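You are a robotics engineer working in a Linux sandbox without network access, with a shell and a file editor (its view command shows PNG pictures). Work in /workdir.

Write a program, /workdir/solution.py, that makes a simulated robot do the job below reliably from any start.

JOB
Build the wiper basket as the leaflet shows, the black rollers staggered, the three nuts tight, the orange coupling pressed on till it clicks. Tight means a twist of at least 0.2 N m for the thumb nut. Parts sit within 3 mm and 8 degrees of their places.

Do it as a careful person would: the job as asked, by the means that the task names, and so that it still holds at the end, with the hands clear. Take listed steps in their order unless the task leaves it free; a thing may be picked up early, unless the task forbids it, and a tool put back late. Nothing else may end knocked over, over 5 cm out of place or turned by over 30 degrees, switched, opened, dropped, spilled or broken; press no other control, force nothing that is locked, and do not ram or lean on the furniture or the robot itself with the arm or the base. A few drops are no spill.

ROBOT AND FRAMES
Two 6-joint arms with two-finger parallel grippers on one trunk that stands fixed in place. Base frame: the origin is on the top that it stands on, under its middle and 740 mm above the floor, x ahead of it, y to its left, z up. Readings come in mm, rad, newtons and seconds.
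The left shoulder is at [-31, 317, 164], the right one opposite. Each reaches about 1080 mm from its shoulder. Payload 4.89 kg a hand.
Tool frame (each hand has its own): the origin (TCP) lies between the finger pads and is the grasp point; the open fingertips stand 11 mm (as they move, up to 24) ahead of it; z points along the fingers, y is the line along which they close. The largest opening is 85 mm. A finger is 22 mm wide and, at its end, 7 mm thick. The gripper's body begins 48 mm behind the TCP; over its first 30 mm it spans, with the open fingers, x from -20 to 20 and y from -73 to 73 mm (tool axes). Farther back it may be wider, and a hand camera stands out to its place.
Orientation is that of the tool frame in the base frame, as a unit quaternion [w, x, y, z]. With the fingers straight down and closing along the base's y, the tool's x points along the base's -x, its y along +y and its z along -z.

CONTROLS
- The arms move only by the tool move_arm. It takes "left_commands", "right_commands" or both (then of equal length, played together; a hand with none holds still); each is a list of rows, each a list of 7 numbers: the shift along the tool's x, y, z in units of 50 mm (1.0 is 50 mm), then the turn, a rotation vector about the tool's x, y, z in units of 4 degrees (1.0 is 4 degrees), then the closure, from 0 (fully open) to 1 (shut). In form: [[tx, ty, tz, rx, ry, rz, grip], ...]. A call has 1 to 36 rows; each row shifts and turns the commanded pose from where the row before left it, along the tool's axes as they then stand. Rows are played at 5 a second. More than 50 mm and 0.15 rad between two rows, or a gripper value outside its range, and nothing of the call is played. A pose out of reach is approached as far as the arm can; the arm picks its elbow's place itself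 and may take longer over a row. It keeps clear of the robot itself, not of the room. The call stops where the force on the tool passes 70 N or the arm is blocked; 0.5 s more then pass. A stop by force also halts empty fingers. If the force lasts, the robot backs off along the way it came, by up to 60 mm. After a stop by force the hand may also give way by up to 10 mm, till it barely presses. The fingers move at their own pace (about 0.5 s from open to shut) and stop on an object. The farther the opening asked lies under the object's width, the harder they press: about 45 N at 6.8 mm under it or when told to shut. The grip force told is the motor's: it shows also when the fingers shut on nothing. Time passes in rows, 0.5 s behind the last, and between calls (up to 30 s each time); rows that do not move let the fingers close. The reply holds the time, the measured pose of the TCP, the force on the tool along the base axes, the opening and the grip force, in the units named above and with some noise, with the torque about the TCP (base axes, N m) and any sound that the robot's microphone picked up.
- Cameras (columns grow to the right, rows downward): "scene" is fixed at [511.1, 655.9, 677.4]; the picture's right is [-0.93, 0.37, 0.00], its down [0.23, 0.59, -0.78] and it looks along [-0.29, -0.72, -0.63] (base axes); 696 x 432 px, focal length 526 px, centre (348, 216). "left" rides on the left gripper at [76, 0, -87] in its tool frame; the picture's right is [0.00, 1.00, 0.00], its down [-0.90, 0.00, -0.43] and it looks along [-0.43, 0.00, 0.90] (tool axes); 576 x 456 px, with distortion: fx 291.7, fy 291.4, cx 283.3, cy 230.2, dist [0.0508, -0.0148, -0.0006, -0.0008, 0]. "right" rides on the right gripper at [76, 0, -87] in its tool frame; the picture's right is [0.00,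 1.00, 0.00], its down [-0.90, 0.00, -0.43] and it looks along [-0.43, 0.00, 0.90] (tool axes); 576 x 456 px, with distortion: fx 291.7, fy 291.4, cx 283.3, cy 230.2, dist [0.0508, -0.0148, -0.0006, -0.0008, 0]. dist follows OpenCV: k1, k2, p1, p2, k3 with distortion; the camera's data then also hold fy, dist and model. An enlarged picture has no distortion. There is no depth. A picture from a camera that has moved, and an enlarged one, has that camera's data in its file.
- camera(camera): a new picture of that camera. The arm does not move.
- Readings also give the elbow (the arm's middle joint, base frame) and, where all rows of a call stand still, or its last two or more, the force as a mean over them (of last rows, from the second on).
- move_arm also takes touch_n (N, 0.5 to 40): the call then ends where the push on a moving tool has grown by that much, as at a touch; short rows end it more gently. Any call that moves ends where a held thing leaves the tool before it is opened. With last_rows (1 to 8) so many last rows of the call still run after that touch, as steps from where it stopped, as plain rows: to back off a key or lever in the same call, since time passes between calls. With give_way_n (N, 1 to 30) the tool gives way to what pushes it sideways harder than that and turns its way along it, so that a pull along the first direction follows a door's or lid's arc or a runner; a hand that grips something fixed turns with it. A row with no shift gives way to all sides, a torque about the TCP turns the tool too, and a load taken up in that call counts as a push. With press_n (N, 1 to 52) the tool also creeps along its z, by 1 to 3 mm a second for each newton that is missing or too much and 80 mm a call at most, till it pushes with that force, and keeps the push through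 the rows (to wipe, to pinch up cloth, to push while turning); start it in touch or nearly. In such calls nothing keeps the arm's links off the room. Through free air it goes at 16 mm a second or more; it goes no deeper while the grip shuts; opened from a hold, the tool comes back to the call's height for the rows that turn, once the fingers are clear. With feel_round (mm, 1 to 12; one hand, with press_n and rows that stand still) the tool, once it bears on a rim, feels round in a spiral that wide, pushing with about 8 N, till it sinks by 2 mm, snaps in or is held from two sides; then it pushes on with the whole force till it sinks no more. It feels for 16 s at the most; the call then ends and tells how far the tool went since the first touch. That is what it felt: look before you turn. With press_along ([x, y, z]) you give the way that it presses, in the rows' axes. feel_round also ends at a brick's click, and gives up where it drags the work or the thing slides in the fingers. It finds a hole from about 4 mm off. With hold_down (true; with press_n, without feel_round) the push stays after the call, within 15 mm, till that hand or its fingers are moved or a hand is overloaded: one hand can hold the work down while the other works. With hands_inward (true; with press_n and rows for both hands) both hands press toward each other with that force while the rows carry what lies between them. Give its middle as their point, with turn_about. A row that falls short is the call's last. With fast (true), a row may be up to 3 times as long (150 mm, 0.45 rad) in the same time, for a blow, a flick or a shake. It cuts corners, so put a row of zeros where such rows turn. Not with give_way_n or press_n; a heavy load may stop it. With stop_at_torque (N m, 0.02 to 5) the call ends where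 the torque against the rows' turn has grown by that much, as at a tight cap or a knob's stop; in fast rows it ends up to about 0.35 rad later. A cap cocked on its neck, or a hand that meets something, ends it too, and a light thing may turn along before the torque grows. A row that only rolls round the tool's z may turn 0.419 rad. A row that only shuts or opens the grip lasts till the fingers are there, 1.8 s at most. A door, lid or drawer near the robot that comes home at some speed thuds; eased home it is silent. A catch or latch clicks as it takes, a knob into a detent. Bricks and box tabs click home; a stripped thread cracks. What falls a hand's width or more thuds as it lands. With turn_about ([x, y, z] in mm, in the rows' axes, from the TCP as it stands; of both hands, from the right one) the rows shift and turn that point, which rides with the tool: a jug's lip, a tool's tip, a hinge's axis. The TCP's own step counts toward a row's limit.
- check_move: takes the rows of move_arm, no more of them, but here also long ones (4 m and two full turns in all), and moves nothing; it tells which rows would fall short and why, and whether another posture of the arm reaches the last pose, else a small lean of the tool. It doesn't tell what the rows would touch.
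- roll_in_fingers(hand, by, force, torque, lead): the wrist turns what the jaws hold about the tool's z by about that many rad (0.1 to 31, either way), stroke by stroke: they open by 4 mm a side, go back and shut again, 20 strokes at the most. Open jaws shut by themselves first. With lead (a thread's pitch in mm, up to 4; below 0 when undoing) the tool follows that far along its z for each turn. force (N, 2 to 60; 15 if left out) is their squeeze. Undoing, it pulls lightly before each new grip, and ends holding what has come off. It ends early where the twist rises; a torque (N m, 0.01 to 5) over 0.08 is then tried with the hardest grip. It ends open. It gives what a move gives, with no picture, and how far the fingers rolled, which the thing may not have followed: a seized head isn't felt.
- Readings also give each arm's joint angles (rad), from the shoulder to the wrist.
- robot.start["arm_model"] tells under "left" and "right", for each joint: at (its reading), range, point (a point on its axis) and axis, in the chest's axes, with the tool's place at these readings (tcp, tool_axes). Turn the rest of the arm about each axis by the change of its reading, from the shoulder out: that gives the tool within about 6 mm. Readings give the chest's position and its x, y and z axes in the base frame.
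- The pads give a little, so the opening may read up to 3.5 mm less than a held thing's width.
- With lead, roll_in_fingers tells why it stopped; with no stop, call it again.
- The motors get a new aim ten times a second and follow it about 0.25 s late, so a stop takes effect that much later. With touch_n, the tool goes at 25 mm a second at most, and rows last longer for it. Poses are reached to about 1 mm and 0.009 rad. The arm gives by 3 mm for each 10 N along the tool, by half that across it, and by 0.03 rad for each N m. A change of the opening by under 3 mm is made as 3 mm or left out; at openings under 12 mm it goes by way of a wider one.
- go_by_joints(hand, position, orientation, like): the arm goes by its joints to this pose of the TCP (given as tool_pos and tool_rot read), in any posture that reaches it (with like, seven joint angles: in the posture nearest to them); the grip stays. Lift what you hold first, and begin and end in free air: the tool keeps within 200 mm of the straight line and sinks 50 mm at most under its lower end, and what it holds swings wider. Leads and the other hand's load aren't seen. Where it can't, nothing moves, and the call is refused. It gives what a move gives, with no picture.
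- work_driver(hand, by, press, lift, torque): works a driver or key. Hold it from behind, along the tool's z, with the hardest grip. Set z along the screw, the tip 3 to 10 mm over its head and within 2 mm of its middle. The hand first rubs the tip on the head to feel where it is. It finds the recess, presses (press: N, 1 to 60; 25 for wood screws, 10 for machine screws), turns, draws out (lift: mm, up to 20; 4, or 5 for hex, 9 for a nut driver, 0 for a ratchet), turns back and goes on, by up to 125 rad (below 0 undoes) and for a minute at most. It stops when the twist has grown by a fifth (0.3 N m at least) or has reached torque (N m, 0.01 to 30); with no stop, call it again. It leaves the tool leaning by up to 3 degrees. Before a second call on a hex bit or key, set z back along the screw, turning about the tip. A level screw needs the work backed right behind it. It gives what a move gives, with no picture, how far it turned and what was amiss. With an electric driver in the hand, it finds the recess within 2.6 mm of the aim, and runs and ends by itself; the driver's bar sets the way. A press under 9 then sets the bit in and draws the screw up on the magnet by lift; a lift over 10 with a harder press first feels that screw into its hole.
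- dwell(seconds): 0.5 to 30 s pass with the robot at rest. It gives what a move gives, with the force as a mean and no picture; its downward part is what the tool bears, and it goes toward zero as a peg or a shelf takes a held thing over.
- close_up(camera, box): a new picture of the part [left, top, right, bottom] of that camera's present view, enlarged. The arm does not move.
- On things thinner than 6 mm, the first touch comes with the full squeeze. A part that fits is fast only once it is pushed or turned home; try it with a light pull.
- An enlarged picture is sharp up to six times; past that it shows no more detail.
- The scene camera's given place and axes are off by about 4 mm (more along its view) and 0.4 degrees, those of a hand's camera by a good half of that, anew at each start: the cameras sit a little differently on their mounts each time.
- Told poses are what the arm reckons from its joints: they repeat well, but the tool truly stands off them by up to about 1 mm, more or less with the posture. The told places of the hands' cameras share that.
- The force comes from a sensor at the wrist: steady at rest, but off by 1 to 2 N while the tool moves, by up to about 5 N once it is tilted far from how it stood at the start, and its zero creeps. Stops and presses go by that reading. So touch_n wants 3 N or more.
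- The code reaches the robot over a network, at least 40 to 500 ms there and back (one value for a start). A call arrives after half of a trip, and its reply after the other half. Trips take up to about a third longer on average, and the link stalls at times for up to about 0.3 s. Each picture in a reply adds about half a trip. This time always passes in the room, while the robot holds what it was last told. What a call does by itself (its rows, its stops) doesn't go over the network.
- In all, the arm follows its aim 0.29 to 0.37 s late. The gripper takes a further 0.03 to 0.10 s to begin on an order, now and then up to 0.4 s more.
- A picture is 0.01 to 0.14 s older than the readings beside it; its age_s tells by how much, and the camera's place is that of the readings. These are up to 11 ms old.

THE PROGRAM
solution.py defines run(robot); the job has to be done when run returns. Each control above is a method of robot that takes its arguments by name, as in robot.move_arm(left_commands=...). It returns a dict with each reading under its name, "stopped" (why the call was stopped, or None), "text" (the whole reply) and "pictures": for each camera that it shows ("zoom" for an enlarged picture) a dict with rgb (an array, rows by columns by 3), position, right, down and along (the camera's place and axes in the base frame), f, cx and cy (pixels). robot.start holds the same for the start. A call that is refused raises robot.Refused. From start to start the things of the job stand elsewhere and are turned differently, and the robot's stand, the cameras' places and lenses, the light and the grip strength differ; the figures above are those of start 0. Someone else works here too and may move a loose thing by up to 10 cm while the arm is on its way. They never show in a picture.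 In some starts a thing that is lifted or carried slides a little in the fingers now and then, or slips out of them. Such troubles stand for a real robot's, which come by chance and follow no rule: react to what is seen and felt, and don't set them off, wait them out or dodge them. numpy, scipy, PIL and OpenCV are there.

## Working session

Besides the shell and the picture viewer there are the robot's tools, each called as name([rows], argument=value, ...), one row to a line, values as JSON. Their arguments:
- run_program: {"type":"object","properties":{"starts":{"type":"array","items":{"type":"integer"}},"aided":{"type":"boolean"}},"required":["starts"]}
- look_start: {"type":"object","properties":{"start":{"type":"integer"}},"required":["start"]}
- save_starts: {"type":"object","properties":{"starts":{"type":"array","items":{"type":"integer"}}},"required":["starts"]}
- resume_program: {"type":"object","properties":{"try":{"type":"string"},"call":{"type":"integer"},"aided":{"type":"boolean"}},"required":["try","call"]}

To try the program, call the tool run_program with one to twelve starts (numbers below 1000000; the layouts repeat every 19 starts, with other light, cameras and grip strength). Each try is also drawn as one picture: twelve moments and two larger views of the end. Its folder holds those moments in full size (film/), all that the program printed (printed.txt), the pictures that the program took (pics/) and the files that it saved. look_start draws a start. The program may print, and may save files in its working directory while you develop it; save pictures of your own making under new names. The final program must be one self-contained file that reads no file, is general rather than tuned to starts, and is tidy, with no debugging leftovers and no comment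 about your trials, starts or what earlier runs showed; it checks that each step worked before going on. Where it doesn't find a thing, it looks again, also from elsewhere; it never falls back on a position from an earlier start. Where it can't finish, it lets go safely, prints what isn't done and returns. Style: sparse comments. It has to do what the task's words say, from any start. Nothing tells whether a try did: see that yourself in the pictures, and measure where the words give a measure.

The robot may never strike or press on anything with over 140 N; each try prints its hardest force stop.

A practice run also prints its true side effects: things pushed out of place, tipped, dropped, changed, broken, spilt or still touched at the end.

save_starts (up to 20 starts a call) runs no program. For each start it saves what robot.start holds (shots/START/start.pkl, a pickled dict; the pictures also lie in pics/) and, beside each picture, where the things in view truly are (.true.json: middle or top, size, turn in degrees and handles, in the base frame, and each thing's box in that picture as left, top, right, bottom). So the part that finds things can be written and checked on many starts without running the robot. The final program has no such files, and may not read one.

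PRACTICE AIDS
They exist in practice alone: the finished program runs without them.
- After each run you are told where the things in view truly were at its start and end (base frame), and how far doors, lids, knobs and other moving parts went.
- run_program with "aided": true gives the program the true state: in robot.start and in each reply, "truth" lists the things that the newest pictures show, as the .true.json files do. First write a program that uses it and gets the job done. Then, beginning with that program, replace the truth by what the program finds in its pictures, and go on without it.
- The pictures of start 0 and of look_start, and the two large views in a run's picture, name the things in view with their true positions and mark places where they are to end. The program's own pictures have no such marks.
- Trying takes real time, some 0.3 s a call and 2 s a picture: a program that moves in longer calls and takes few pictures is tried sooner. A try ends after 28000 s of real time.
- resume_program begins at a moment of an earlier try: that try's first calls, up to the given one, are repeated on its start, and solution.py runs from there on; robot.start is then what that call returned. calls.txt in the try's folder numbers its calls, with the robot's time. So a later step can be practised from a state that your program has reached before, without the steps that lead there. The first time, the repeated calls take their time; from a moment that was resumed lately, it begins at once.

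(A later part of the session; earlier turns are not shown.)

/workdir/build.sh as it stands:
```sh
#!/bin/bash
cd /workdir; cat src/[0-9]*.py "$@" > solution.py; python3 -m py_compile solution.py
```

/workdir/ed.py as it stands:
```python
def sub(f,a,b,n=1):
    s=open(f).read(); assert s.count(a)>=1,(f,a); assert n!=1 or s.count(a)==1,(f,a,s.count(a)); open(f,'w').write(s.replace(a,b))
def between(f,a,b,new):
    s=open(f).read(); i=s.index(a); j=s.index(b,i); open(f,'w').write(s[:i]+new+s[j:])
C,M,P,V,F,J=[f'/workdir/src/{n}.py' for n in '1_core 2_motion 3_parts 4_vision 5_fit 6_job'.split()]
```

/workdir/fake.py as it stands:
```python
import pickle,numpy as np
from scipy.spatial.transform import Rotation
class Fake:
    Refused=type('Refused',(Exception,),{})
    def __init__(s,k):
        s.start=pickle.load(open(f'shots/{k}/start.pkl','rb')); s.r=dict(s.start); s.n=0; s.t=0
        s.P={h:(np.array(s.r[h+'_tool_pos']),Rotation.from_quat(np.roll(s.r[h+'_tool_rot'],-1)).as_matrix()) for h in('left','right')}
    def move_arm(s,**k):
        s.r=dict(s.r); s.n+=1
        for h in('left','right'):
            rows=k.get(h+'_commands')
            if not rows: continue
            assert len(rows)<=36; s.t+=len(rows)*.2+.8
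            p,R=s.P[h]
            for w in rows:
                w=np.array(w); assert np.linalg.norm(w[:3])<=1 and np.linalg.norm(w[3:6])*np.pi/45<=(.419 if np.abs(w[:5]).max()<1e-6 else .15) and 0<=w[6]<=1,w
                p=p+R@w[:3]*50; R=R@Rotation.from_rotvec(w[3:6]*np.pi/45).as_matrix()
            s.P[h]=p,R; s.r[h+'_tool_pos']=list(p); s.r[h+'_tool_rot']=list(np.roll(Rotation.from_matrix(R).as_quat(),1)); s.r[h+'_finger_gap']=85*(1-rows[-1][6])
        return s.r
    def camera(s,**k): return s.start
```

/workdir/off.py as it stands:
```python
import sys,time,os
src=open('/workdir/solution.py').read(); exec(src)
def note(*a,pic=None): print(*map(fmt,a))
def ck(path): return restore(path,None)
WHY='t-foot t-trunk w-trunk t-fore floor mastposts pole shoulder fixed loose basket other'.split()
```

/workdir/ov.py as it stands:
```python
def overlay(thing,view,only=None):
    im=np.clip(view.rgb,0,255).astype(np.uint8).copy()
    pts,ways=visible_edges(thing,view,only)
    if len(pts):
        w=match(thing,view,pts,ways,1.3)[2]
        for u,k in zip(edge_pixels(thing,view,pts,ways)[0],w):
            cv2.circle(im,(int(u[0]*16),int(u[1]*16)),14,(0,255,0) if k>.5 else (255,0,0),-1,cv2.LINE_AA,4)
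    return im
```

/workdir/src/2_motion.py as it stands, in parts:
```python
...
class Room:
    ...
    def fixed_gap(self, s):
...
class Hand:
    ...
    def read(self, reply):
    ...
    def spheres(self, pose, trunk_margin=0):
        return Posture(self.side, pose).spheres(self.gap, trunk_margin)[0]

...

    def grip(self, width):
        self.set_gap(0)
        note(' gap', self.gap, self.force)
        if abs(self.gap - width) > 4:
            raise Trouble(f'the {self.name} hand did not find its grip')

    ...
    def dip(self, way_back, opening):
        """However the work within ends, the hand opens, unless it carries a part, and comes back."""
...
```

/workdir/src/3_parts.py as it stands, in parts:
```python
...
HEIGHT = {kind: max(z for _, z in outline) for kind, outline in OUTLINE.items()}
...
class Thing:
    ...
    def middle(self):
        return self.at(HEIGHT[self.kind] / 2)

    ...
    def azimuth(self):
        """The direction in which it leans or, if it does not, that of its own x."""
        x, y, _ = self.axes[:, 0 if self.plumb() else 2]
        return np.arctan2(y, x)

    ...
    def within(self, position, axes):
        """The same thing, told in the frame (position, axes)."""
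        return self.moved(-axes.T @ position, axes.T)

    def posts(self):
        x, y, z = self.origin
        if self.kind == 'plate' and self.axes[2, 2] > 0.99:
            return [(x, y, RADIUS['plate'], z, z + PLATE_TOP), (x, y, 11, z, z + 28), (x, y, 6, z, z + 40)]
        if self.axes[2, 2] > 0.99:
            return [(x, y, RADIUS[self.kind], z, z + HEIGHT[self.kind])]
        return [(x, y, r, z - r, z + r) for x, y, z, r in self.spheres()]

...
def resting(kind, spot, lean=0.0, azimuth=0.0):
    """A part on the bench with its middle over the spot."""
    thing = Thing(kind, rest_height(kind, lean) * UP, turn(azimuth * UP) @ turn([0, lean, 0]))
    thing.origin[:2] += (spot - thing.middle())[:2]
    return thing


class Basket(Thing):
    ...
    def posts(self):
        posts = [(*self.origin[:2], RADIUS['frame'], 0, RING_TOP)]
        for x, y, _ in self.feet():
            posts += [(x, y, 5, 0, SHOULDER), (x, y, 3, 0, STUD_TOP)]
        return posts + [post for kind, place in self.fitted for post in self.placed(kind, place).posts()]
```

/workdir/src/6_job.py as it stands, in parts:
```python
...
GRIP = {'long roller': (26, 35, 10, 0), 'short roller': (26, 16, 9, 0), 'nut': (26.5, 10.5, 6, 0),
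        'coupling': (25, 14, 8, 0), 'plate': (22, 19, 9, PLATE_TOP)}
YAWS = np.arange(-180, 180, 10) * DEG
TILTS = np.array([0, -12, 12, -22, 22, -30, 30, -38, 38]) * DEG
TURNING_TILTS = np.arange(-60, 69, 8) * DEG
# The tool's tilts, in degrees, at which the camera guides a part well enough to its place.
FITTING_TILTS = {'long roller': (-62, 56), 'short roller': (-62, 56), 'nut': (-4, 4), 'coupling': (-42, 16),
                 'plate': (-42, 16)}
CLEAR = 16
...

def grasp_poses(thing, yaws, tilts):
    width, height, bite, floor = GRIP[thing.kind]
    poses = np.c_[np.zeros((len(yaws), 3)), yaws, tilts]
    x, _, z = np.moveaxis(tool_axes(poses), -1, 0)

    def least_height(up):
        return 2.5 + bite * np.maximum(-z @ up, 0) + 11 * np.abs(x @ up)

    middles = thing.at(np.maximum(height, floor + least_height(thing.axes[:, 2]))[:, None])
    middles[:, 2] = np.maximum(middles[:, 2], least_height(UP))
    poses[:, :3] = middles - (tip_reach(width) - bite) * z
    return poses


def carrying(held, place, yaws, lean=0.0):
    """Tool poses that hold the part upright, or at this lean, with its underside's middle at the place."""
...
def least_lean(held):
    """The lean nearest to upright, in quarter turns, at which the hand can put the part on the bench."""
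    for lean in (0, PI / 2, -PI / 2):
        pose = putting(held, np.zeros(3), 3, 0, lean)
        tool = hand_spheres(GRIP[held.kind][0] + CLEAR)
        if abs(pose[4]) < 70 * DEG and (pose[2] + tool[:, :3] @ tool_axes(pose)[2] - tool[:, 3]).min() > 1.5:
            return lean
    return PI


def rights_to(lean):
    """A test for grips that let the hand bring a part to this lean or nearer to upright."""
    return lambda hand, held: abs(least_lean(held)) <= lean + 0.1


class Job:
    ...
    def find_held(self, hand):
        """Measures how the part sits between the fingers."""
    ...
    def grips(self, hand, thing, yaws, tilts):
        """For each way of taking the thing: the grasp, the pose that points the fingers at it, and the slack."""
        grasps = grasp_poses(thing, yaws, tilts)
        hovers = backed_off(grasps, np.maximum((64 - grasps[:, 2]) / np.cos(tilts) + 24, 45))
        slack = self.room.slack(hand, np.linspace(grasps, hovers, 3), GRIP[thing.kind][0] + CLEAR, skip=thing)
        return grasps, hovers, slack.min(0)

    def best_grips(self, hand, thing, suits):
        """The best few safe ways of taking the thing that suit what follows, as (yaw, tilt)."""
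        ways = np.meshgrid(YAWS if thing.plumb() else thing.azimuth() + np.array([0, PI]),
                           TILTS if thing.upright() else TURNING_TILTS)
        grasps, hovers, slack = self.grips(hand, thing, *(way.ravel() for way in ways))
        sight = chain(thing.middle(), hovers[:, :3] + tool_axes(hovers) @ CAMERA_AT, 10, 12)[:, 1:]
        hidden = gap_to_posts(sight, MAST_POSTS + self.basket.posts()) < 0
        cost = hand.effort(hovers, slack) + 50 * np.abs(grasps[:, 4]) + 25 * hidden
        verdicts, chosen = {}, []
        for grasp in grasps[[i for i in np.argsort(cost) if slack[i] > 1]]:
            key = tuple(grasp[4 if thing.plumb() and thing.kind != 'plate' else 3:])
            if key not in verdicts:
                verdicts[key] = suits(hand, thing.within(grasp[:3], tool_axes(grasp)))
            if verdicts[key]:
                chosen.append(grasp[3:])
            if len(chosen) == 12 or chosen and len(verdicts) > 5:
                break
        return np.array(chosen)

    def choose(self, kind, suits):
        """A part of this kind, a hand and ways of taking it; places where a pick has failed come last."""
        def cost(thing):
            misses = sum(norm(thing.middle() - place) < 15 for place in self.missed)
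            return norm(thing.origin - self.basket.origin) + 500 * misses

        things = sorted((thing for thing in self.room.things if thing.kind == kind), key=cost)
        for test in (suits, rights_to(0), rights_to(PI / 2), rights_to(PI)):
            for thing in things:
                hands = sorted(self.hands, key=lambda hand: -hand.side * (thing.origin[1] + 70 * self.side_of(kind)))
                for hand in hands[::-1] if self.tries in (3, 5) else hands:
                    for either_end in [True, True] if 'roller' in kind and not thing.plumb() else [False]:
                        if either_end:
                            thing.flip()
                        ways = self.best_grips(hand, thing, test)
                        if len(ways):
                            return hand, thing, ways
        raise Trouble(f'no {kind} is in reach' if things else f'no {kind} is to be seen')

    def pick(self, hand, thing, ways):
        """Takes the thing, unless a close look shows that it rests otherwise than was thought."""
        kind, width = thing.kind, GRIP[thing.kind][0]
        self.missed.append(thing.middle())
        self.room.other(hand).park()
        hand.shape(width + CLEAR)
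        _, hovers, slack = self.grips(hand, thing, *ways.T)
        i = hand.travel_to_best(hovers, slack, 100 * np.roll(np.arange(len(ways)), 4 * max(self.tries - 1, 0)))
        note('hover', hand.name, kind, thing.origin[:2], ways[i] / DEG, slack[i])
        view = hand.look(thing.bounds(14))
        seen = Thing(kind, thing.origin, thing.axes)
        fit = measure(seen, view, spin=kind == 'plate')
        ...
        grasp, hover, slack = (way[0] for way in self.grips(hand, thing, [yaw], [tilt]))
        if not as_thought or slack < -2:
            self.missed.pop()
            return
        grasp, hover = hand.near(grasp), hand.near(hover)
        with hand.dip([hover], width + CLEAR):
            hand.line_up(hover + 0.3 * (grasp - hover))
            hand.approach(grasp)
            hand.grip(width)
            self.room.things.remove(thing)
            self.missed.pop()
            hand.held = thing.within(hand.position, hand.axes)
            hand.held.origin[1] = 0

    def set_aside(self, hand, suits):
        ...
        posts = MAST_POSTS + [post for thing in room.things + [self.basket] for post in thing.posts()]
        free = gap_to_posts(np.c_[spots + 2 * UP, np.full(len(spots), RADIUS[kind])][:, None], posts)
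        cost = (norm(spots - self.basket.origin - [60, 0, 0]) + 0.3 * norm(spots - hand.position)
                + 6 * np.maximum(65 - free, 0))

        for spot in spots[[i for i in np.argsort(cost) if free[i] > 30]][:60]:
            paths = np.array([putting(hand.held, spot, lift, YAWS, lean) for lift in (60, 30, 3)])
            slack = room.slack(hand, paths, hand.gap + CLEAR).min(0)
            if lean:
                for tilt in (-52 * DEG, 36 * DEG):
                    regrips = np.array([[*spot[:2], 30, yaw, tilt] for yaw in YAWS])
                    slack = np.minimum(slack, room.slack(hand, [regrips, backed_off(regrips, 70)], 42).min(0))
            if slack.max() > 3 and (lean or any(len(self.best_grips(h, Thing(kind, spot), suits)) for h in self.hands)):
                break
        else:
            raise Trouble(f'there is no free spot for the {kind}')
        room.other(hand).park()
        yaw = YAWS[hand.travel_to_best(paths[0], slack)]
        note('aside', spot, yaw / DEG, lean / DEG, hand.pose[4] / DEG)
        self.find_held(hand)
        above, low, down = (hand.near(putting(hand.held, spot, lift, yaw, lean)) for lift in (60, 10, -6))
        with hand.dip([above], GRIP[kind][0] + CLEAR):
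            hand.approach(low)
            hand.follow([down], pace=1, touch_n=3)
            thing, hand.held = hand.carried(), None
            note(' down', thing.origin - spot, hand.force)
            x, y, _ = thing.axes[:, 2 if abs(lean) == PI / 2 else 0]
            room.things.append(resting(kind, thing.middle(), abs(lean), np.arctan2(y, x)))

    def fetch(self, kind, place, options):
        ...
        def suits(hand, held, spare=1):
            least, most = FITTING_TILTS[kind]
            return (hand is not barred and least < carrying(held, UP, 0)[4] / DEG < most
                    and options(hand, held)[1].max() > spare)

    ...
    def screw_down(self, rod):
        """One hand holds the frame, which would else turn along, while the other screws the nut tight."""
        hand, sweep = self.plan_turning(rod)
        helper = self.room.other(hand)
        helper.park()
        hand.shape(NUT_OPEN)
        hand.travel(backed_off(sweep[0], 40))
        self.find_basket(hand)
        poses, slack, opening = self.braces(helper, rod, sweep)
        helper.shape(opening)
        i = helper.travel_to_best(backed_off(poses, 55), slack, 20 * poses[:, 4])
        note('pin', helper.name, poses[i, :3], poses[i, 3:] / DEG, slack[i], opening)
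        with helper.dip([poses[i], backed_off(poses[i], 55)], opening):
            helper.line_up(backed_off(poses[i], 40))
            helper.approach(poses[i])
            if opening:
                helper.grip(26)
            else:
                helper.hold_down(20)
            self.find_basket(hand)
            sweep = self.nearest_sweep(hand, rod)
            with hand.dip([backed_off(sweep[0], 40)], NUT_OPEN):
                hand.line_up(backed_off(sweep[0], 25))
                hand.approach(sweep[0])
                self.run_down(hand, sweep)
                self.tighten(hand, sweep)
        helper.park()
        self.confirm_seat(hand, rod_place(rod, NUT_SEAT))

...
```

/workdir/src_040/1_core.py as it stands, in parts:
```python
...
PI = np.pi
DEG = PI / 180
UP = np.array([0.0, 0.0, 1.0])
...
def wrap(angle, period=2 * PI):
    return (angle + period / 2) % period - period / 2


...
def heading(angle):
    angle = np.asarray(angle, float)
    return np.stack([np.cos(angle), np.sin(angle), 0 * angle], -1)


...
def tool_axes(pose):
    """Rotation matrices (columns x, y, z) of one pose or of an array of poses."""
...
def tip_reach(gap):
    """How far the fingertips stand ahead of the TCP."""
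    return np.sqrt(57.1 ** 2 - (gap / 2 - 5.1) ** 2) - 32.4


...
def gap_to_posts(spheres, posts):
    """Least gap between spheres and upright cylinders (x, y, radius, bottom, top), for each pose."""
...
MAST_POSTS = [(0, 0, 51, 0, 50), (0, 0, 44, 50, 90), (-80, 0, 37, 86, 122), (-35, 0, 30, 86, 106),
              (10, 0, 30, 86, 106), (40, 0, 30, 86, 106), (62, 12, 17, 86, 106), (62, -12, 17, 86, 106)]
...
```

```bash
cd /workdir
cp -r src src_042; for f in $(grep -l -E "slipped|DROP" runs/*/log.txt); do echo "== $f"; grep -E -A14 "slipped|DROP" $f | grep -E "slipped|DROP|left the tool|things|seen|rests" | cut -c1-200 | head -5; done 2>/dev/null | head -120; cat exp_drop.py
```

```text
== runs/031_start30/log.txt
478 TROUBLE top plate on the rods the plate has slipped out of the fingers
578 things plat 80,121 0.93; coup 50,289 0.87; nut 155,125 0.81; nut 249,191 0.79; nut 203,305 0.72;
591  seen 0.92 [-1.2 1.2 0.0] #52
== runs/032_start39/log.txt
193 DROP short roller [208.9 93.4 193.9] 0.00
253 things long 38,97 0.92; long 246,45 0.92; plat 249,-144 0.92; long 304,106 0.91; long 164,220 0.91; long 256,236 0.90; shor 211,95 0.87; nut -13,-209 LYING 0.83; coup 126,-159 0.82; long 13,230 0.
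323 DROP nut [23.4 -87.6 212.1] 0.00
376 things long 247,45 0.92; plat 249,-144 0.92; long 257,236 0.91; long 164,220 0.91; long 39,97 0.91; long 305,106 0.88; long 14,230 0.85; coup 126,-159 0.82; nut -15,-210 LYING 0.81; shor -17,159 0
394  seen 0.85 [-0.5 0.6 0.0] [0.0 0.0 1.0] #25
== runs/032_start41/log.txt
131 DROP short roller [243.5 -21.9 194.2] -0.03
192 things long -20,-222 0.90; plat 81,254 0.89; long 60,-160 0.89; long 105,-54 0.87; nut 249,238 LYING 0.86; coup -26,313 0.86; nut 302,285 LYING 0.84; long 131,-116 0.83; shor 252,-36 0.82; long 10
317 DROP nut [220.8 128.4 227.8] -0.04
375 things long 104,-55 0.90; long -20,-222 0.90; nut 212,224 0.88; nut 248,240 0.87; plat 84,254 0.87; long 60,-159 0.86; long 273,58 0.84; nut 303,286 0.84; long 105,-235 0.82; long 131,-116 0.82; s
394  seen 0.86 [0.3 -0.7 0.0] [0.0 0.0 1.0] #24
== runs/032_start43/log.txt
125 DROP short roller [73.2 124.2 177.2] 0.00
178 things plat 235,-102 0.93; nut 73,-169 0.92; nut 172,-210 0.92; nut 12,-78 0.89; coup 237,-271 0.88; long 13,116 0.87; long 186,223 0.87; long 214,159 0.84; shor 73,125 0.83; long 182,290 0.80; sh
261 DROP nut [320.2 0.8 211.3] 0.00
263    ! move_arm stopped in row 6 (right hand): the held thing left the tool; the commanded pose is now the measured one
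311 things plat 235,-102 0.93; nut 73,-169 0.92; nut 172,-210 0.92; long 186,223 0.89; coup 237,-271 0.88; nut 178,-50 LYING 0.86; long 13,116 0.84; long 214,158 0.83; long 181,289 0.81; shor 3,287 0.
== runs/032_start45/log.txt
134 DROP short roller [83.7 68.1 194.4] 11.89
197 things plat 304,-168 0.90; nut 137,-332 0.87; nut 166,-223 0.87; coup 240,-270 0.83; shor -11,230 0.81; shor 143,205 0.79; shor 84,72 0.78; long 332,90 0.78; long 140,123 0.77; nut 49,-248 0.77; l
296 DROP nut [259.1 -40.7 193.9] 0.00
349 things plat 303,-169 0.90; nut 137,-332 0.87; coup 240,-270 0.83; nut 155,119 LYING 0.80; shor -11,230 0.79; long 222,96 0.78; nut 49,-247 0.78; long 123,136 0.78; long 201,148 0.78; long 332,90 0
367  seen 0.81 [0.5 -1.4 0.0] [0.0 0.0 1.0] #25
== runs/032_start47/log.txt
125 DROP short roller [182.4 136.4 105.8] 0.00
180 things plat 276,-27 0.93; coup 268,-138 0.90; long 239,83 0.89; long 252,136 0.88; nut -6,-243 0.87; nut 122,-129 0.87; long 105,288 0.86; long 270,243 0.86; shor 101,230 0.85; long 70,126 0.84; n
238 DROP nut [131.2 -87.9 130.5] -0.03
287 things plat 277,-26 0.93; coup 268,-138 0.90; long 239,83 0.89; long 252,135 0.88; nut -6,-243 0.87; long 105,288 0.86; long 270,243 0.85; nut 44,-147 0.85; long 70,126 0.85; shor 101,229 0.84; lo
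300   rests 0:0.26 38:0.32 38:0.31 90:0.48 90:0.74 180:0.23
== runs/032_start48/log.txt
145 DROP short roller [289.4 -163.0 123.6] 0.00
229 things plat 82,179 0.93; nut 230,225 0.92; nut 342,206 0.89; long 112,-183 0.89; long 63,-160 0.88; coup 218,359 0.86; long 288,15 0.86; shor 289,-161 0.85; shor 219,-211 0.83; long 124,-127 0.83;
298 DROP nut [243.4 84.0 113.5] -0.04
381 things plat 83,179 0.93; nut 230,225 0.92; long 112,-183 0.90; long 64,-160 0.88; nut 342,207 0.86; long 288,15 0.86; long 124,-127 0.86; coup 218,359 0.86; shor 219,-211 0.84; long 340,-154 0.83;
398  seen 0.89 [0.2 0.8 0.0] [0.0 0.0 1.0] #23
== runs/042_start219/log.txt
690 TROUBLE nut on rod 2 the nut has slipped out of the fingers
766 things nut 231,226 0.78; nut 263,166 0.74; coup 220,361 0.52;
773   rests 0:0.28 38:0.30 35:0.37 91:0.42 89:0.65 180:0.27
== runs/042_start50/log.txt
308 TROUBLE long roller on rod 1 in layer 3 the long roller has slipped out of the fingers
364 things plat 248,-162 0.92; nut 76,-148 0.92; nut 114,-301 0.87; nut 88,-46 0.85; shor 61,289 0.82; coup 270,-259 0.78; long 174,401 0.67; long 258,340 0.66;
378  seen 0.93 [0.2 -3.8 0.0] [0.0 0.0 1.0] #40
== runs/042_start53/log.txt
1309 TROUBLE coupling on the hub the coupling has slipped out of the fingers
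1359 things coup 160,-227 0.86;
1364   rests 0:0.25 85:0.68 97:0.82 124:0.45 129:0.43 180:0.24
1364  seen 0.82 [3.4 3.7 -3.0] [0.8 0.6 -0.1] #76
1369  seen 0.91 [0.4 -0.2 -0.1] [0.8 0.6 -0.1] #77
== runs/042_start56/log.txt
914 TROUBLE nut on rod 3 the nut has slipped out of the fingers
959 things coup 235,-317 0.87; nut 256,-58 0.81;
965   rests 0:0.27 41:0.76 41:0.76 83:0.21 90:0.22 180:0.17
965  seen 0.76 [2.8 -0.3 2.0] [-0.5 0.4 0.8] #69
972  seen 0.74 [-0.2 -0.1 0.9] [-0.5 0.4 0.7] #70
== runs/042_start61/log.txt
137 TROUBLE long roller on rod 2 in layer 1 the long roller has slipped out of the fingers
197 things plat 77,203 0.85; long 176,-300 0.85; coup 159,337 0.78; nut 220,246 0.77; long 54,-195 0.75; long 106,-162 0.74; long 92,-94 0.74; long 132,-234 0.73; nut 304,116 0.73; long 169,-154 0.70;
214  seen 0.88 [2.0 1.4 0.0] [0.0 0.0 1.0] #20

START=int(os.getcwd().split('start')[-1]) if 'start' in os.getcwd() else 0
DROPS=(39,41,43,45,47,48)
_ck=checkpoint
def checkpoint(job):
    _ck(job)
    if CLOCK[0]>(1500 if START in DROPS else 2100): job.tries=99; raise RuntimeError('time')
_ga=Proxy.__getattr__
SEEN=set()
def ga(s,n):
    f=_ga(s,n)
    def g(**k):
        x=f(**k)
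        for t in x.get('truth') or []:
            key=(t['name'],tuple(np.round(np.array(t['centre'])/4)))
            if t.get('tilt',0)>3 and t['centre'][2]<40 and key not in SEEN: SEEN.add(key); note('TRUTH',t['name'],t['centre'],t['yaw'],t['tilt'])
        return x
    return g
Proxy.__getattr__=ga
if START in DROPS:
    import builtins
    print=lambda *a:None
    RNG=np.random.default_rng(START); DROP=[True]
    _ttb=Hand.travel_to_best
    def ttb(self,poses,slack,cost=0):
        if not(DROP[0] and self.held and poses[0,2]>150): return _ttb(self,poses,slack,cost)
        DROP[0]=False
        i=np.argmin(self.effort(poses,slack)+cost+1e4*(slack<=0)); way=[self.aimed()]+self.route(poses[i])
        P=np.concatenate([line(a,b,20)[1:] for a,b in zip(way,way[1:])])
        far=[k for k in range(len(P)-1) if norm((P[k]-np.r_[self.room.basket.origin,0,0])[:2])>(125 if self.held.kind=='plate' else 85)] or [0]
        k=min(int(RNG.choice(far)),30); rows=self.rows(P[:k+2]); 
        for r in rows[-2:]: r[6]=1-(self.gap+9)/85
        note('DROP',self.held.kind,P[k][:3],P[k][4]/DEG); self.held=None; self.call('move_arm',**{self.name+'_commands':rows}); self.set_gap(0)
        raise Trouble('dropped')
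    Hand.travel_to_best=ttb
    _sd=Job.step_done
    def sd(s): _sd(s); DROP[0]=True
    Job.step_done=sd
    def drill(self,kind):
        def options(hand,held):
            P=carrying(held,self.basket.at(200),YAWS); s=self.room.slack(hand,P,load=held.spheres())
            return P,np.where((np.abs(P[:,4])<4*DEG)|(kind!='nut'),s,-9),0
        hand=self.fetch(kind,SHOULDER*UP,options); self.underway=None
        self.set_aside(hand,rights_to(PI)); self.step_done()
    Job.drill=drill; drill.__qualname__='Job.drill'
    _init=Job.__init__
    def init(s,r):
        _init(s,r); T=s.todo; D=lambda k:('drill '+k,Job.drill,k)
        s.todo=[T[0],D('nut'),T[1],D('coupling'),T[2],D('nut'),D('plate'),T[3],D('nut'),T[4],D('coupling')]
    Job.__init__=init
    def ha(self,view,reach=12,_h=Job.has_arrived):
        if self.todo[0][0].startswith('drill'): self.underway=None; return False
        return _h(self,view,reach)
    Job.has_arrived=ha
```

View /workdir/runs/042_start50/film/11_820s.png

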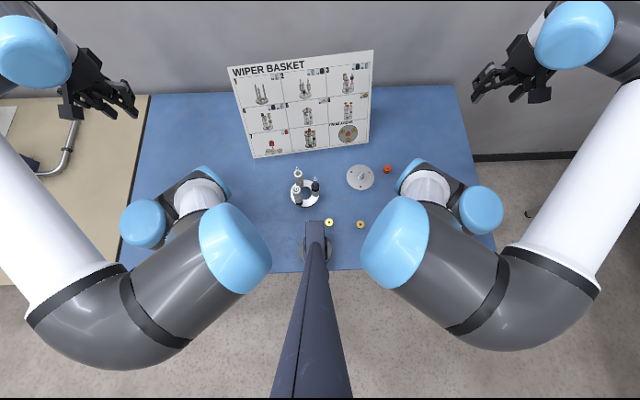

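```bash
cd /workdir; grep -E -B7 -A1 "slipped" runs/042_start{50,61,53,56,219}/log.txt | cut -d/ -f2- | sed 's/log.txt//' | cut -c1-150; cat t3.py | head -60; cat tplan.py | head -80
```

```text
042_start50/-289 === ck 7 call 129/128 long roller on rod 1 in layer 3
042_start50/-295 hover left long roller [181.8 245.8] [110.0 -12.0] 26.61
042_start50/-295  seen 0.90 [1.3 -2.4 0.0] [0.0 0.0 1.0] #33
042_start50/-302  gap 24.80 [-0.2 -0.2 0.9]
042_start50/-307    ! move_arm stopped in row 12 (left hand): the held thing left the tool; the commanded pose is now the measured one
042_start50/-307    ! ['heard: thud']
042_start50/-307    heard thud
042_start50/:308 TROUBLE long roller on rod 1 in layer 3 the long roller has slipped out of the fingers
042_start50/-308 === ck 8 call 139/139 LOCATE
--
042_start61/-121  basket 0.90 [-0.1 0.0 -0.3] 0.01 [-0.0 -0.1] #12
042_start61/-121  shown 0.95
042_start61/-121 === ck 2 call 46/45 long roller on rod 2 in layer 1
042_start61/-127 hover right long roller [96.6 -86.0] [110.0 0.0] 15.15
042_start61/-127  seen 0.85 [1.4 1.0 0.0] [0.0 0.0 1.0] #13
042_start61/-132  gap 25.60 [-0.4 0.7 -0.0]
042_start61/-136    ! move_arm stopped in row 6 (right hand): the held thing left the tool; the commanded pose is now the measured one
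042_start61/:137 TROUBLE long roller on rod 2 in layer 1 the long roller has slipped out of the fingers
042_start61/-137 === ck 3 call 55/55 LOCATE
--
042_start53/-1282  basket 0.78 [0.4 0.9 0.1] -2.22 [0.0 0.0] #73
042_start53/-1282  seated 0.90
042_start53/-1282 === ck 19 call 468/467 coupling on the hub
042_start53/-1295 hover right coupling [147.8 -276.7] [-120.0 -22.0] 14.51
042_start53/-1295  seen 0.96 [-0.1 0.6 0.0] [0.0 0.0 1.0] #74
042_start53/-1305  gap 24.80 [-0.0 2.0 0.8]
042_start53/-1307    ! move_arm stopped in row 6 (right hand): the held thing left the tool; the commanded pose is now the measured one
042_start53/:1309 TROUBLE coupling on the hub the coupling has slipped out of the fingers
042_start53/-1309 === ck 20 call 479/479 LOCATE
--
042_start56/-891  held 0.94 1 [0.0 0.7 0.3] [0.6 -0.0 0.4] #66
042_start56/-898    ! touch
042_start56/-900  down [0.2 0.2 -0.2] [-0.5 -0.2 0.9]
042_start56/-905 hover right nut [260.2 -59.8] [-140.0 0.0] 17.11
042_start56/-905  seen 0.84 [0.1 -0.6 0.0] [0.0 0.0 1.0] #67
042_start56/-912  gap 26.00 [-0.4 -0.4 0.7]
042_start56/-913    ! move_arm stopped in row 6 (right hand): the held thing left the tool; the commanded pose is now the measured one
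042_start56/:914 TROUBLE nut on rod 3 the nut has slipped out of the fingers
042_start56/-914 === ck 16 call 367/367 LOCATE
--
042_start219/-669  basket 0.85 [0.3 0.7 0.6] -0.24 [-0.3 -0.0] #55
042_start219/-669  seated 0.90
042_start219/-669 === ck 13 call 273/272 nut on rod 2
042_start219/-677 hover left nut [344.7 206.4] [-160.0 0.0] 17.24
042_start219/-677  seen 0.85 [-2.4 0.4 0.0] [0.0 0.0 1.0] #56
042_start219/-685  gap 26.90 [-0.1 -0.4 0.8]
042_start219/-689    ! move_arm stopped in row 7 (left hand): the held thing left the tool; the commanded pose is now the measured one
042_start219/:690 TROUBLE nut on rod 2 the nut has slipped out of the fingers
042_start219/-690 === ck 14 call 283/283 LOCATE
exec(open('tplan.py').read())
import types
LOG=[]
def note(*a,pic=None):
    if a[0] in('hover','aside','pin','plans','TROUBLE'): LOG.append(a)
def checkpoint(job):
    name,step,*a=job.todo[0]
    kind={'fit_roller':a and a[0],'fit_plate':'plate','fit_nut':'nut','fit_coupling':'coupling'}.get(step.__name__)
    if kind and not job.holder() and not any(t.kind==kind for t in job.room.things): job.room.things.append(Thing(kind,[300,job.side_of(kind)*200 or 200,0]))
measure=refine=search=share_shown=lambda *a,**k:0.8
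Hand.look=lambda s,p=None:types.SimpleNamespace(load=None)
def hd(s,f): pass
Hand.hold_down=hd
def gr(s,w): s.set_gap(0); s.gap=w
Hand.grip=gr
Job.run_down=Job.tighten=lambda s,h,sw:None
_note=Hand.read
def nt(s,r):
    _note(s,r)
    if s.gap<1 and getattr(s,'picking',0) or getattr(s,'held',None): s.gap=24
Hand.read=nt
_pick=Job.pick
def pick(s,h,*a):
    h.picking=1; _pick(s,h,*a); h.picking=0
Job.pick=pick
TRIES=1
LEAF={0:[-94,-104,3.28,-330],3:[-106,28,3.07,-330],4:[-70,36,3.1,-280],10:[-66,16,3.11,-285],11:[-114,16,3.1,-335]}
def one(k):
    LOG.clear(); job=setup(k); t=time.time(); err=''; job.lost=False
    if k in LEAF: job.room.leaflet=np.array(LEAF[k],float)
    try:
        for h in sorted(job.hands,key=lambda h:-abs(h.pose[1])): h.park()
        for h in job.hands:
            P=job.viewpoints(h,185); err+=f'{len(P)}@{P[0,2]:.0f} '
            for p in P[np.round(np.linspace(0.08, 0.92, 4) * (len(P) - 1)).astype(int)]: h.travel(p)
            h.park()
        job.work()
    except Exception as e: err+=traceback.format_exc()[-400:]
    err+=str([a[1:] for a in LOG if a[0]=='TROUBLE'] or '')
    br=' '.join(f'{a[1][0]}{a[3][1]:.0f}/{a[4]:.0f}{"pg"[a[5]>0]}' for a in LOG if a[0]=='pin')
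    return f"{k:2d} left {len(job.todo)} asides {sum(a[0]=='aside' for a in LOG)} {br} sim {job.robot.t:.0f} cpu {time.time()-t:.0f} {err}"
for o in Pool(2).imap(one,[int(a) for a in sys.argv[1:]] or range(19)): print(o,flush=True)
# offline: planning only, vision stubbed by the truth
import sys,json,glob,time,io,traceback
from multiprocessing import Pool
exec(open('/workdir/solution.py').read().split('\nimport pickle, os')[0])
from fake import Fake
KIND={'wiper frame':'frame','short roller':'short roller','long roller':'long roller','top plate':'plate','thumb nut':'nut','drive coupling':'coupling'}
def truth(k):
    T={}
    for f in glob.glob(f'shots/{k}/pics/*.true.json')+glob.glob(f'runs/007_start{k}/pics/*.true.json'):
        for t in json.load(open(f))['things']: T[t['name'],tuple(t['centre'])]=t
    return list(T.values())
def setup(k):
    job=Job(Fake(k)); T=truth(k)
    for t in T:
        c=np.array(t['centre']); 
        if t['name']=='leaflet':
            b=(t['yaw']+90)*DEG; job.room.leaflet=np.r_[(c-96*heading(b))[:2],b,625 if c[0]>0 else -290]
        elif t['name']=='wiper frame': job.basket=job.room.basket=Basket(c*[1,1,0]); job.basket.axes=turn((t['yaw']-90)*DEG*UP)
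        elif t['name'] in KIND: job.room.things.append(Thing(KIND[t['name']],c*[1,1,0],turn((t['yaw']-90)*DEG*UP)))
    if job.room.leaflet is None: job.room.leaflet=np.r_[-100,0,PI,-290] 
    return job
```

```bash
cd /workdir; sed -n '115,400p' src/4_vision.py
```

```text
# ---------------------------------------------------------------- finding things

def grid(x0, x1, y0, y1, step, z=0.0):
    x, y = np.meshgrid(np.arange(x0, x1, step), np.arange(y0, y1, step), indexing='ij')
    return np.stack([x, y, np.full(x.shape, z)], -1)


def bench_map(views, points):
    """The share of the views that show bare bench at these points, and how many views see them."""
    fits, seen = np.moveaxis([view.shows('bench', points[..., None, :]) for view in views], 1, 0)
    return (fits * seen).sum(0) / np.maximum(seen.sum(0), 1e-3), seen.sum(0)


def find_leaflet(views):
    """The middle of the leaflet's lower edge, the direction into it and the x of the wall behind it."""
    xs = np.arange(-400.0, 700, 5)
    points = grid(-400, 700, -600, 600, 5.0)
    fit, seen = bench_map(views, points)
    bare = np.float32(fit * (seen > 0.5))
    ahead = bare[(xs > 440) & (xs < 600)].sum() > bare[(xs > -260) & (xs < -100)].sum()
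    known = np.float32(np.minimum(seen, 1) * (2 * fit - 1))
    along, ends = np.linspace(-200, 200, 41), np.array([-235, -228, -221, 221, 228, 235.0])
    outer = np.r_[np.c_[np.full(41, -7.0), along], np.c_[np.full(6, 8.0), ends]]
    inner = np.r_[np.c_[np.full(41, 7.0), along], np.c_[np.full(41, 30.0), 0.9 * along]]
    feet = (grid(270, 480, -260, 260, 4.0) if ahead else grid(-190, 0, -260, 260, 4.0)).reshape(-1, 3)[:, :2]
    best = (-np.inf, None)
    for angle in np.arange(-22, 23, 2) * DEG + (0 if ahead else PI):
        spin = turn(angle * UP)[:2, :2]
        score = sum(sign * sample(known, ((feet[:, None] + marks @ spin.T - [-400, -600]) / 5)[..., ::-1]).mean(-1)
                    for sign, marks in ((1, outer), (-1, inner)))
        if score.max() > best[0]:
            best = (score.max(), np.r_[feet[score.argmax()], angle])
    if best[0] < 0.7:
        return None
    front = xs[(bare > 0.6).sum(1) >= 20].max()
    return np.r_[best[1], 625 if ahead else np.clip(front - 690, -400, -280)]


def silhouette_score(views, kind, middles, axes, length):
    """How well the views show a cylinder of this kind's colour, with bench round it, at each of the places."""
    radius, total, weight = RADIUS[kind], 0, 0.25
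    for view in views:
        sight = unit(middles - view.position)
        first = unit(np.cross(sight, [0.6, 0.8, 0.0]))
        ways = np.einsum('kj,jnc->nkc', heading(np.arange(16) * PI / 8)[:, :2], [first, np.cross(sight, first)])
        axis = axes[:, None]
        lengthwise = dot(ways, axis)[..., None]
        rim = (middles[:, None] + np.clip(20 * lengthwise, -1, 1) * axis * length / 2
               + radius * unit(ways - lengthwise * axis))
        margin = 7 if radius > 20 else 3.2
        bare, seen = view.shows('bench', rim - margin * ways)
        colour, _ = view.shows(COLOUR[kind], rim - (margin + 3) * ways)
        around, seen_around = view.shows('bench', rim + (margin + 1) * ways)
        score = (1 - bare) * ramp(colour, 0.1, 0.8) * ramp(around, 0.15, 0.95)
        if radius > 20:
            hole, _ = view.shows('bench', middles[:, None] + 9 * ways)
            score = score * (ramp(hole, 0.1, 0.5) if kind == 'frame' else 1 - ramp(hole, 0.2, 0.6))
        trust = ramp(seen, 0.5, 0.9) * ramp(seen_around, 0.3, 0.7) * ramp(-sight[:, 2], 0.2, 0.8)
        trust = trust * np.minimum(1.5 * view.focal[0] / norm(middles - view.position), 1)
        total, weight = total + trust * score, weight + trust
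    return total / weight


# Where the bulk of a standing part lies: the height of its middle, and its length.
BULK = {'long roller': (22.5, 45), 'short roller': (12.5, 25), 'nut': (10.5, 11), 'coupling': (11.5, 23),
        'plate': (3, 2), 'frame': (12, 4)}


def footprint(thing):
    """Points of the bench under its axis, without the part of it that lies within its radius of its ends."""
    spare = max(HEIGHT[thing.kind] / 2 - RADIUS[thing.kind], 0)
    return (thing.middle() + np.outer([-spare, 0, spare], thing.axes[:, 2]))[:, :2]


def find_things(views, wanted, taken, fallen=False):
    """Parts in the views, the likeliest first: at most wanted[kind] of a kind, none on a taken place."""
    hits = []
    for kind in (kind for kind, count in wanted.items() if count > 0):
        height, length = BULK[kind]
        cells = grid(-130, 460, -500, 500, 2.0, height)
        size = int(RADIUS[kind] * 0.8) | 1
        hint = np.max([cv2.blur(np.float32(view.shows(COLOUR[kind], cells[..., None, :])[0]), (size, size))
                       for view in views], 0)
        cells = cells[hint > 0.4]
        stances = [(0, 0)] + [(PI / 2, i * PI / 6) for i in range(6) if fallen and RADIUS[kind] < 20]
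        scores = np.array([silhouette_score(views, kind, cells + (RADIUS[kind] - height) * np.sin(lean) * UP,
                                            np.broadcast_to(resting(kind, UP, lean, azimuth).axes[:, 2], cells.shape),
                                            length) - 0.02 * lean for lean, azimuth in stances])
        while len(cells) and scores.max() > 0.38:
            stance, best = np.unravel_index(scores.argmax(), scores.shape)
            distance = norm(cells - cells[best])
            near = (distance < 8) & (scores[stance] > 0.85 * scores.max())
            hits.append((scores.max(), resting(kind, cells[near].mean(0), *stances[stance * (kind == 'long roller')])))
            cells, scores = cells[distance > RADIUS[kind]], scores[:, distance > RADIUS[kind]]
    found = []
    for _, thing in sorted(hits, key=lambda hit: -hit[0]):
        apart = all(norm(footprint(thing)[:, None] - footprint(other)).min()
                    > RADIUS[thing.kind] + RADIUS[other.kind] - 4 for other in found + taken)
        if apart and sum(other.kind == thing.kind for other in found) < wanted[thing.kind]:
            thing.score = max(s for s, t in hits if t is thing)  #dev
            found.append(thing)
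    return found
```

```bash
cd /workdir; ./build.sh dev.py; cat > t25.py <<'E'
exec(open('off.py').read())
from multiprocessing import Pool
def note(*a,pic=None): pass
job=ck(sys.argv[1]); room=job.room; room.things=[t for t in room.things if t.kind!='long roller']
def best(thing,skews):
    b=-99
    for sk in skews:
        w=26*abs(np.cos(sk))+45*abs(np.sin(sk)) if abs(np.sin(sk))>.5 else 26/np.cos(sk)+22*abs(np.tan(sk))
        Y,T=np.meshgrid(thing.azimuth()+sk+np.array([0,PI]),TURNING_TILTS); Y,T=Y.ravel(),T.ravel()
        GRIP['long roller']=(w,22.5 if sk else 35,7 if sk else 10,0)
        for hand in job.hands:
            if hand.side*thing.origin[1]<-250: continue
            b=max(b,job.grips(hand,thing,Y,T)[2].max())
            if b>1: return b
    return b
def cell(p):
    out=[]
    for az in np.arange(0,180,30)*DEG:
        t=resting('long roller',p,PI/2,az); s=t.spheres()
        g=min(gap_to_posts(s[None],MAST_POSTS[:1]+job.basket.posts()[:1]+[(60,420,76,0,99),(60,-420,76,0,99)]+[q for o in room.things for q in o.posts()])[0],room.fixed_gap(s[None])[0])
        if g<-1: out.append(-1); continue
        for k,sk in enumerate(([0],[PI/2],[.4,-.4,PI/2+.4,PI/2-.4],[PI/4,-PI/4])):
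            if best(t,sk)>1: break
        else: k=4
        out.append(k)
    return out
xs=np.arange(-50,460,20.) if room.leaflet[0]>0 else np.arange(-170,360,20.); ys=np.arange(-10,590,20.)*np.sign(room.leaflet[0])
P=[np.array([x,y,0]) for x in xs for y in ys]
with Pool(2) as p: R=np.array(p.map(cell,P)).reshape(len(xs),len(ys),6)
print([(k,int((R==k).sum())) for k in range(5)])
for i in range(len(xs))[::-1]:
    print('%4d'%xs[i],'   '.join(''.join('#' if (r<0).all() else '.' if (n:=(r>k).sum())==0 else str(n) for r in R[i]) for k in (0,1,2,3)))
E
time python3 t25.py runs/042_start50/ck_17.pkl
```

```text
[(0, 2263), (1, 382), (2, 235), (3, 33), (4, 414)]
 450 #############3321.........1123   #############3................   #############2................   #############2................
 430 #############432...........123   #############4................   #############3................   #############3................
 410 #############431...........123   #############3................   #############2................   #############.................
 390 #############321............33   #############2................   #############1................   #############.................
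 370 #############421............34   #############3...............1   #############.................   #############.................
 350 1############321............34   1############1...............1   1############.................   1############.................
 330 55556533211#221.............35   34445433211#.................4   ...23222111#..................   ...13222111#..................
 310 ...32333355532.............345   ...1.11223321...............14   ..............................   ..............................
 290 ...1...................1111145   ............................24   ..............................   ..............................
 270 12442................111112245   .122........................24   .............................2   ..............................
 250 3###31..............1121212456   1###1......................146   .###.........................2   .###..........................
 230 #####3............112222233456   #####2....................1246   #####........................4   #####........................2
 210 ######2.........11112222334456   ######...................12346   ######.......................4   ######.......................2
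 190 ######1.........11133223344556   ######...................22346   ######.......................4   ######.......................4
 170 #####11.........22245455446566   #####.1............13234224456   #####.....................2236   #####.......................36
 150 #####5........1222452112555666   #####4............142112545666   #####2...............112533446   #####................112531246
 130 621253.......111244######46666   521252...........22######46666   52125.............2######46666   52125..............######46666
 110 666641.......14556########6666   66663.........2346########6666   66652............3########6666   6665.............2########6666
  90 566531.......43242########2666   566521.......11242########2666   46451..........142########2666   4645...........142########2666
  70 33553........5###1########1666   3354.........1###1########1666   3352..........###1########1666   3352..........###1########1666
  50 ###23.......14###1########1666   ###1..........###1########1666   ###...........###1########1666   ###...........###1########1666
  30 ####31.......45352########2666   ####2.........3252########2666   ####............52########2666   ####............52########2666
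  10 ####31.......12546########6666   ####3..........335########6666   ####3............3########6666   ####3............2########6666
 -10 ####31.......112354######46666   ####3............32######46666   ####2.............2######46666   ####2..............######46666
 -30 ####32.......11233562112666666   ####2.............252112666666   ####.................112666666   ####.................112666666
 -50 ###232.......11133346666666666   ###.1..............15556555666   ###..................134255666   ###..................114255666
real	0m48.328s
user	1m29.303s
sys	0m2.515s
```

```bash
cd /workdir; cat > e3.py <<'E'
exec(open('ed.py').read())
sub(J,'''TURNING_TILTS = np.arange(-60, 69, 8) * DEG
''','''TURNING_TILTS = np.arange(-60, 69, 8) * DEG
# Turns of the jaws away from square to a lying part, for where there is no room for a proper grip.
SKEWS = np.array([85, 20, -20, 70, -70]) * DEG
''')
sub(J,'''def grasp_poses(thing, yaws, tilts):
    width, height, bite, floor = GRIP[thing.kind]
    poses = np.c_[np.zeros((len(yaws), 3)), yaws, tilts]
    x, _, z = np.moveaxis(tool_axes(poses), -1, 0)
''','''def span(thing, yaw):
    """The part's width between jaws at this yaw."""
    share = abs(heading(yaw + PI / 2) @ thing.axes[:, 2])
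    return GRIP[thing.kind][0] * np.sqrt(1 - share ** 2) + HEIGHT[thing.kind] * share


def askew(held):
    return abs(held.axes[1, 2]) > 0.2


def grasp_poses(thing, yaws, tilts):
    _, height, bite, floor = GRIP[thing.kind]
    poses = np.c_[np.zeros((len(yaws), 3)), yaws, tilts]
    x, _, z = np.moveaxis(tool_axes(poses), -1, 0)
    if askew(thing.within(poses[0, :3], tool_axes(poses[0]))):
        height = HEIGHT[thing.kind] / 2
''')
sub(J,'''middles - (tip_reach(width) - bite) * z''','''middles - (tip_reach(span(thing, yaws[0])) - bite) * z''')
sub(J,'''    for lean in (0, PI / 2, -PI / 2):
        pose = putting''','''    for lean in (PI / 2, -PI / 2) if askew(held) else (0, PI / 2, -PI / 2):
        pose = putting''')
sub(J,'''np.linspace(grasps, hovers, 3), GRIP[thing.kind][0] + CLEAR, skip=thing)''','''np.linspace(grasps, hovers, 3), span(thing, yaws[0]) + CLEAR, skip=thing)''')
sub(J,'''    def best_grips(self, hand, thing, suits):''','''    def best_grips(self, hand, thing, suits, skew=0.0):''')
sub(J,'''thing.azimuth() + np.array([0, PI]),''','''thing.azimuth() + skew + np.array([0, PI]),''')
sub(J,'''        for test in (suits, rights_to(0), rights_to(PI / 2), rights_to(PI)):
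            for thing in things:
''','''        tests = [(test, 0) for test in (suits, rights_to(0), rights_to(PI / 2), rights_to(PI))]
        for test, skew in tests + [(rights_to(PI / 2), skew) for skew in SKEWS if kind != 'plate']:
            for thing in things:
''')
sub(J,'''ways = self.best_grips(hand, thing, test)''','''ways = self.best_grips(hand, thing, test, skew)''')
sub(J,'''        kind, width = thing.kind, GRIP[thing.kind][0]
''','''        kind, width = thing.kind, span(thing, ways[0, 0])
''')
sub(J,'''            hand.grip(width)
''','''            hand.grip(GRIP[kind][0], width)
''')
sub(J,'''            hand.held.origin[1] = 0
''','''            hand.held.origin[1] -= hand.held.middle()[1]
''')
sub(J,'''helper.grip(26)''','''helper.grip(26, 26)''')
sub(M,'''    def grip(self, width):''','''    def grip(self, least, most):''')
sub(M,'''        if abs(self.gap - width) > 4:''','''        if not least - 4 < self.gap < most + 4:''')
sub(J,'''            if lean:
                for tilt in (-52 * DEG, 36 * DEG):
                    regrips = np.array([[*spot[:2], 30, yaw, tilt] for yaw in YAWS])
''','''            if lean:
                x, y, _ = (tool_axes(paths[0]) @ hand.held.axes[:, 2]).T
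                yaws = YAWS + (wrap(np.arctan2(y, x) - YAWS, PI) if askew(hand.held) else 0)
                for tilt in (-52 * DEG, 36 * DEG):
                    regrips = np.array([[*spot[:2], 30, yaw, tilt] for yaw in yaws])
''')
sub(J,'''        self.find_held(hand)
        above, low''','''        if not askew(hand.held):
            self.find_held(hand)
        above, low''')
sub(J,'''hand.dip([above], GRIP[kind][0] + CLEAR)''','''hand.dip([above], hand.gap + CLEAR)''')
sub(J,'''            return (hand is not barred and least < carrying(held, UP, 0)[4] / DEG < most
''','''            return (hand is not barred and not askew(held) and least < carrying(held, UP, 0)[4] / DEG < most
''')
E
python3 e3.py; grep -n "def least_lean" -A12 src/6_job.py; grep -n "def set_aside" -A36 src/6_job.py
```

```text
77:def least_lean(held):
78-    """The lean nearest to upright, in quarter turns, at which the hand can put the part on the bench."""
79-    for lean in (PI / 2, -PI / 2) if askew(held) else (0, PI / 2, -PI / 2):
80-        pose = putting(held, np.zeros(3), 3, 0, lean)
81-        tool = hand_spheres(GRIP[held.kind][0] + CLEAR)
82-        if abs(pose[4]) < 70 * DEG and (pose[2] + tool[:, :3] @ tool_axes(pose)[2] - tool[:, 3]).min() > 1.5:
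83-            return lean
84-    return PI
85-
86-
87-def rights_to(lean):
88-    """A test for grips that let the hand bring a part to this lean or nearer to upright."""
89-    return lambda hand, held: abs(least_lean(held)) <= lean + 0.1
408:    def set_aside(self, hand, suits):
409-        """Puts the held part, as near to upright as it goes, on a free spot where a better grip can be had."""
410-        room, kind, lean = self.room, hand.held.kind, least_lean(hand.held)
411-        spots = grid(140, 331, -240, 241, 20.0).reshape(-1, 3)
412-        posts = MAST_POSTS + [post for thing in room.things + [self.basket] for post in thing.posts()]
413-        free = gap_to_posts(np.c_[spots + 2 * UP, np.full(len(spots), RADIUS[kind])][:, None], posts)
414-        cost = (norm(spots - self.basket.origin - [60, 0, 0]) + 0.3 * norm(spots - hand.position)
415-                + 6 * np.maximum(65 - free, 0))
416-
417-        for spot in spots[[i for i in np.argsort(cost) if free[i] > 30]][:60]:
418-            paths = np.array([putting(hand.held, spot, lift, YAWS, lean) for lift in (60, 30, 3)])
419-            slack = room.slack(hand, paths, hand.gap + CLEAR).min(0)
420-            if lean:
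421-                x, y, _ = (tool_axes(paths[0]) @ hand.held.axes[:, 2]).T
422-                yaws = YAWS + (wrap(np.arctan2(y, x) - YAWS, PI) if askew(hand.held) else 0)
423-                for tilt in (-52 * DEG, 36 * DEG):
424-                    regrips = np.array([[*spot[:2], 30, yaw, tilt] for yaw in yaws])
425-                    slack = np.minimum(slack, room.slack(hand, [regrips, backed_off(regrips, 70)], 42).min(0))
426-            if slack.max() > 3 and (lean or any(len(self.best_grips(h, Thing(kind, spot), suits)) for h in self.hands)):
427-                break
428-        else:
429-            raise Trouble(f'there is no free spot for the {kind}')
430-        room.other(hand).park()
431-        yaw = YAWS[hand.travel_to_best(paths[0], slack)]
432-        note('aside', spot, yaw / DEG, lean / DEG, hand.pose[4] / DEG)
433-        if not askew(hand.held):
434-            self.find_held(hand)
435-        above, low, down = (hand.near(putting(hand.held, spot, lift, yaw, lean)) for lift in (60, 10, -6))
436-        with hand.dip([above], hand.gap + CLEAR):
437-            hand.approach(low)
438-            hand.follow([down], pace=1, touch_n=3)
439-            thing, hand.held = hand.carried(), None
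440-            note(' down', thing.origin - spot, hand.force)
441-            x, y, _ = thing.axes[:, 2 if abs(lean) == PI / 2 else 0]
442-            room.things.append(resting(kind, thing.middle(), abs(lean), np.arctan2(y, x)))
443-
444-    def fetch(self, kind, place, options):
```

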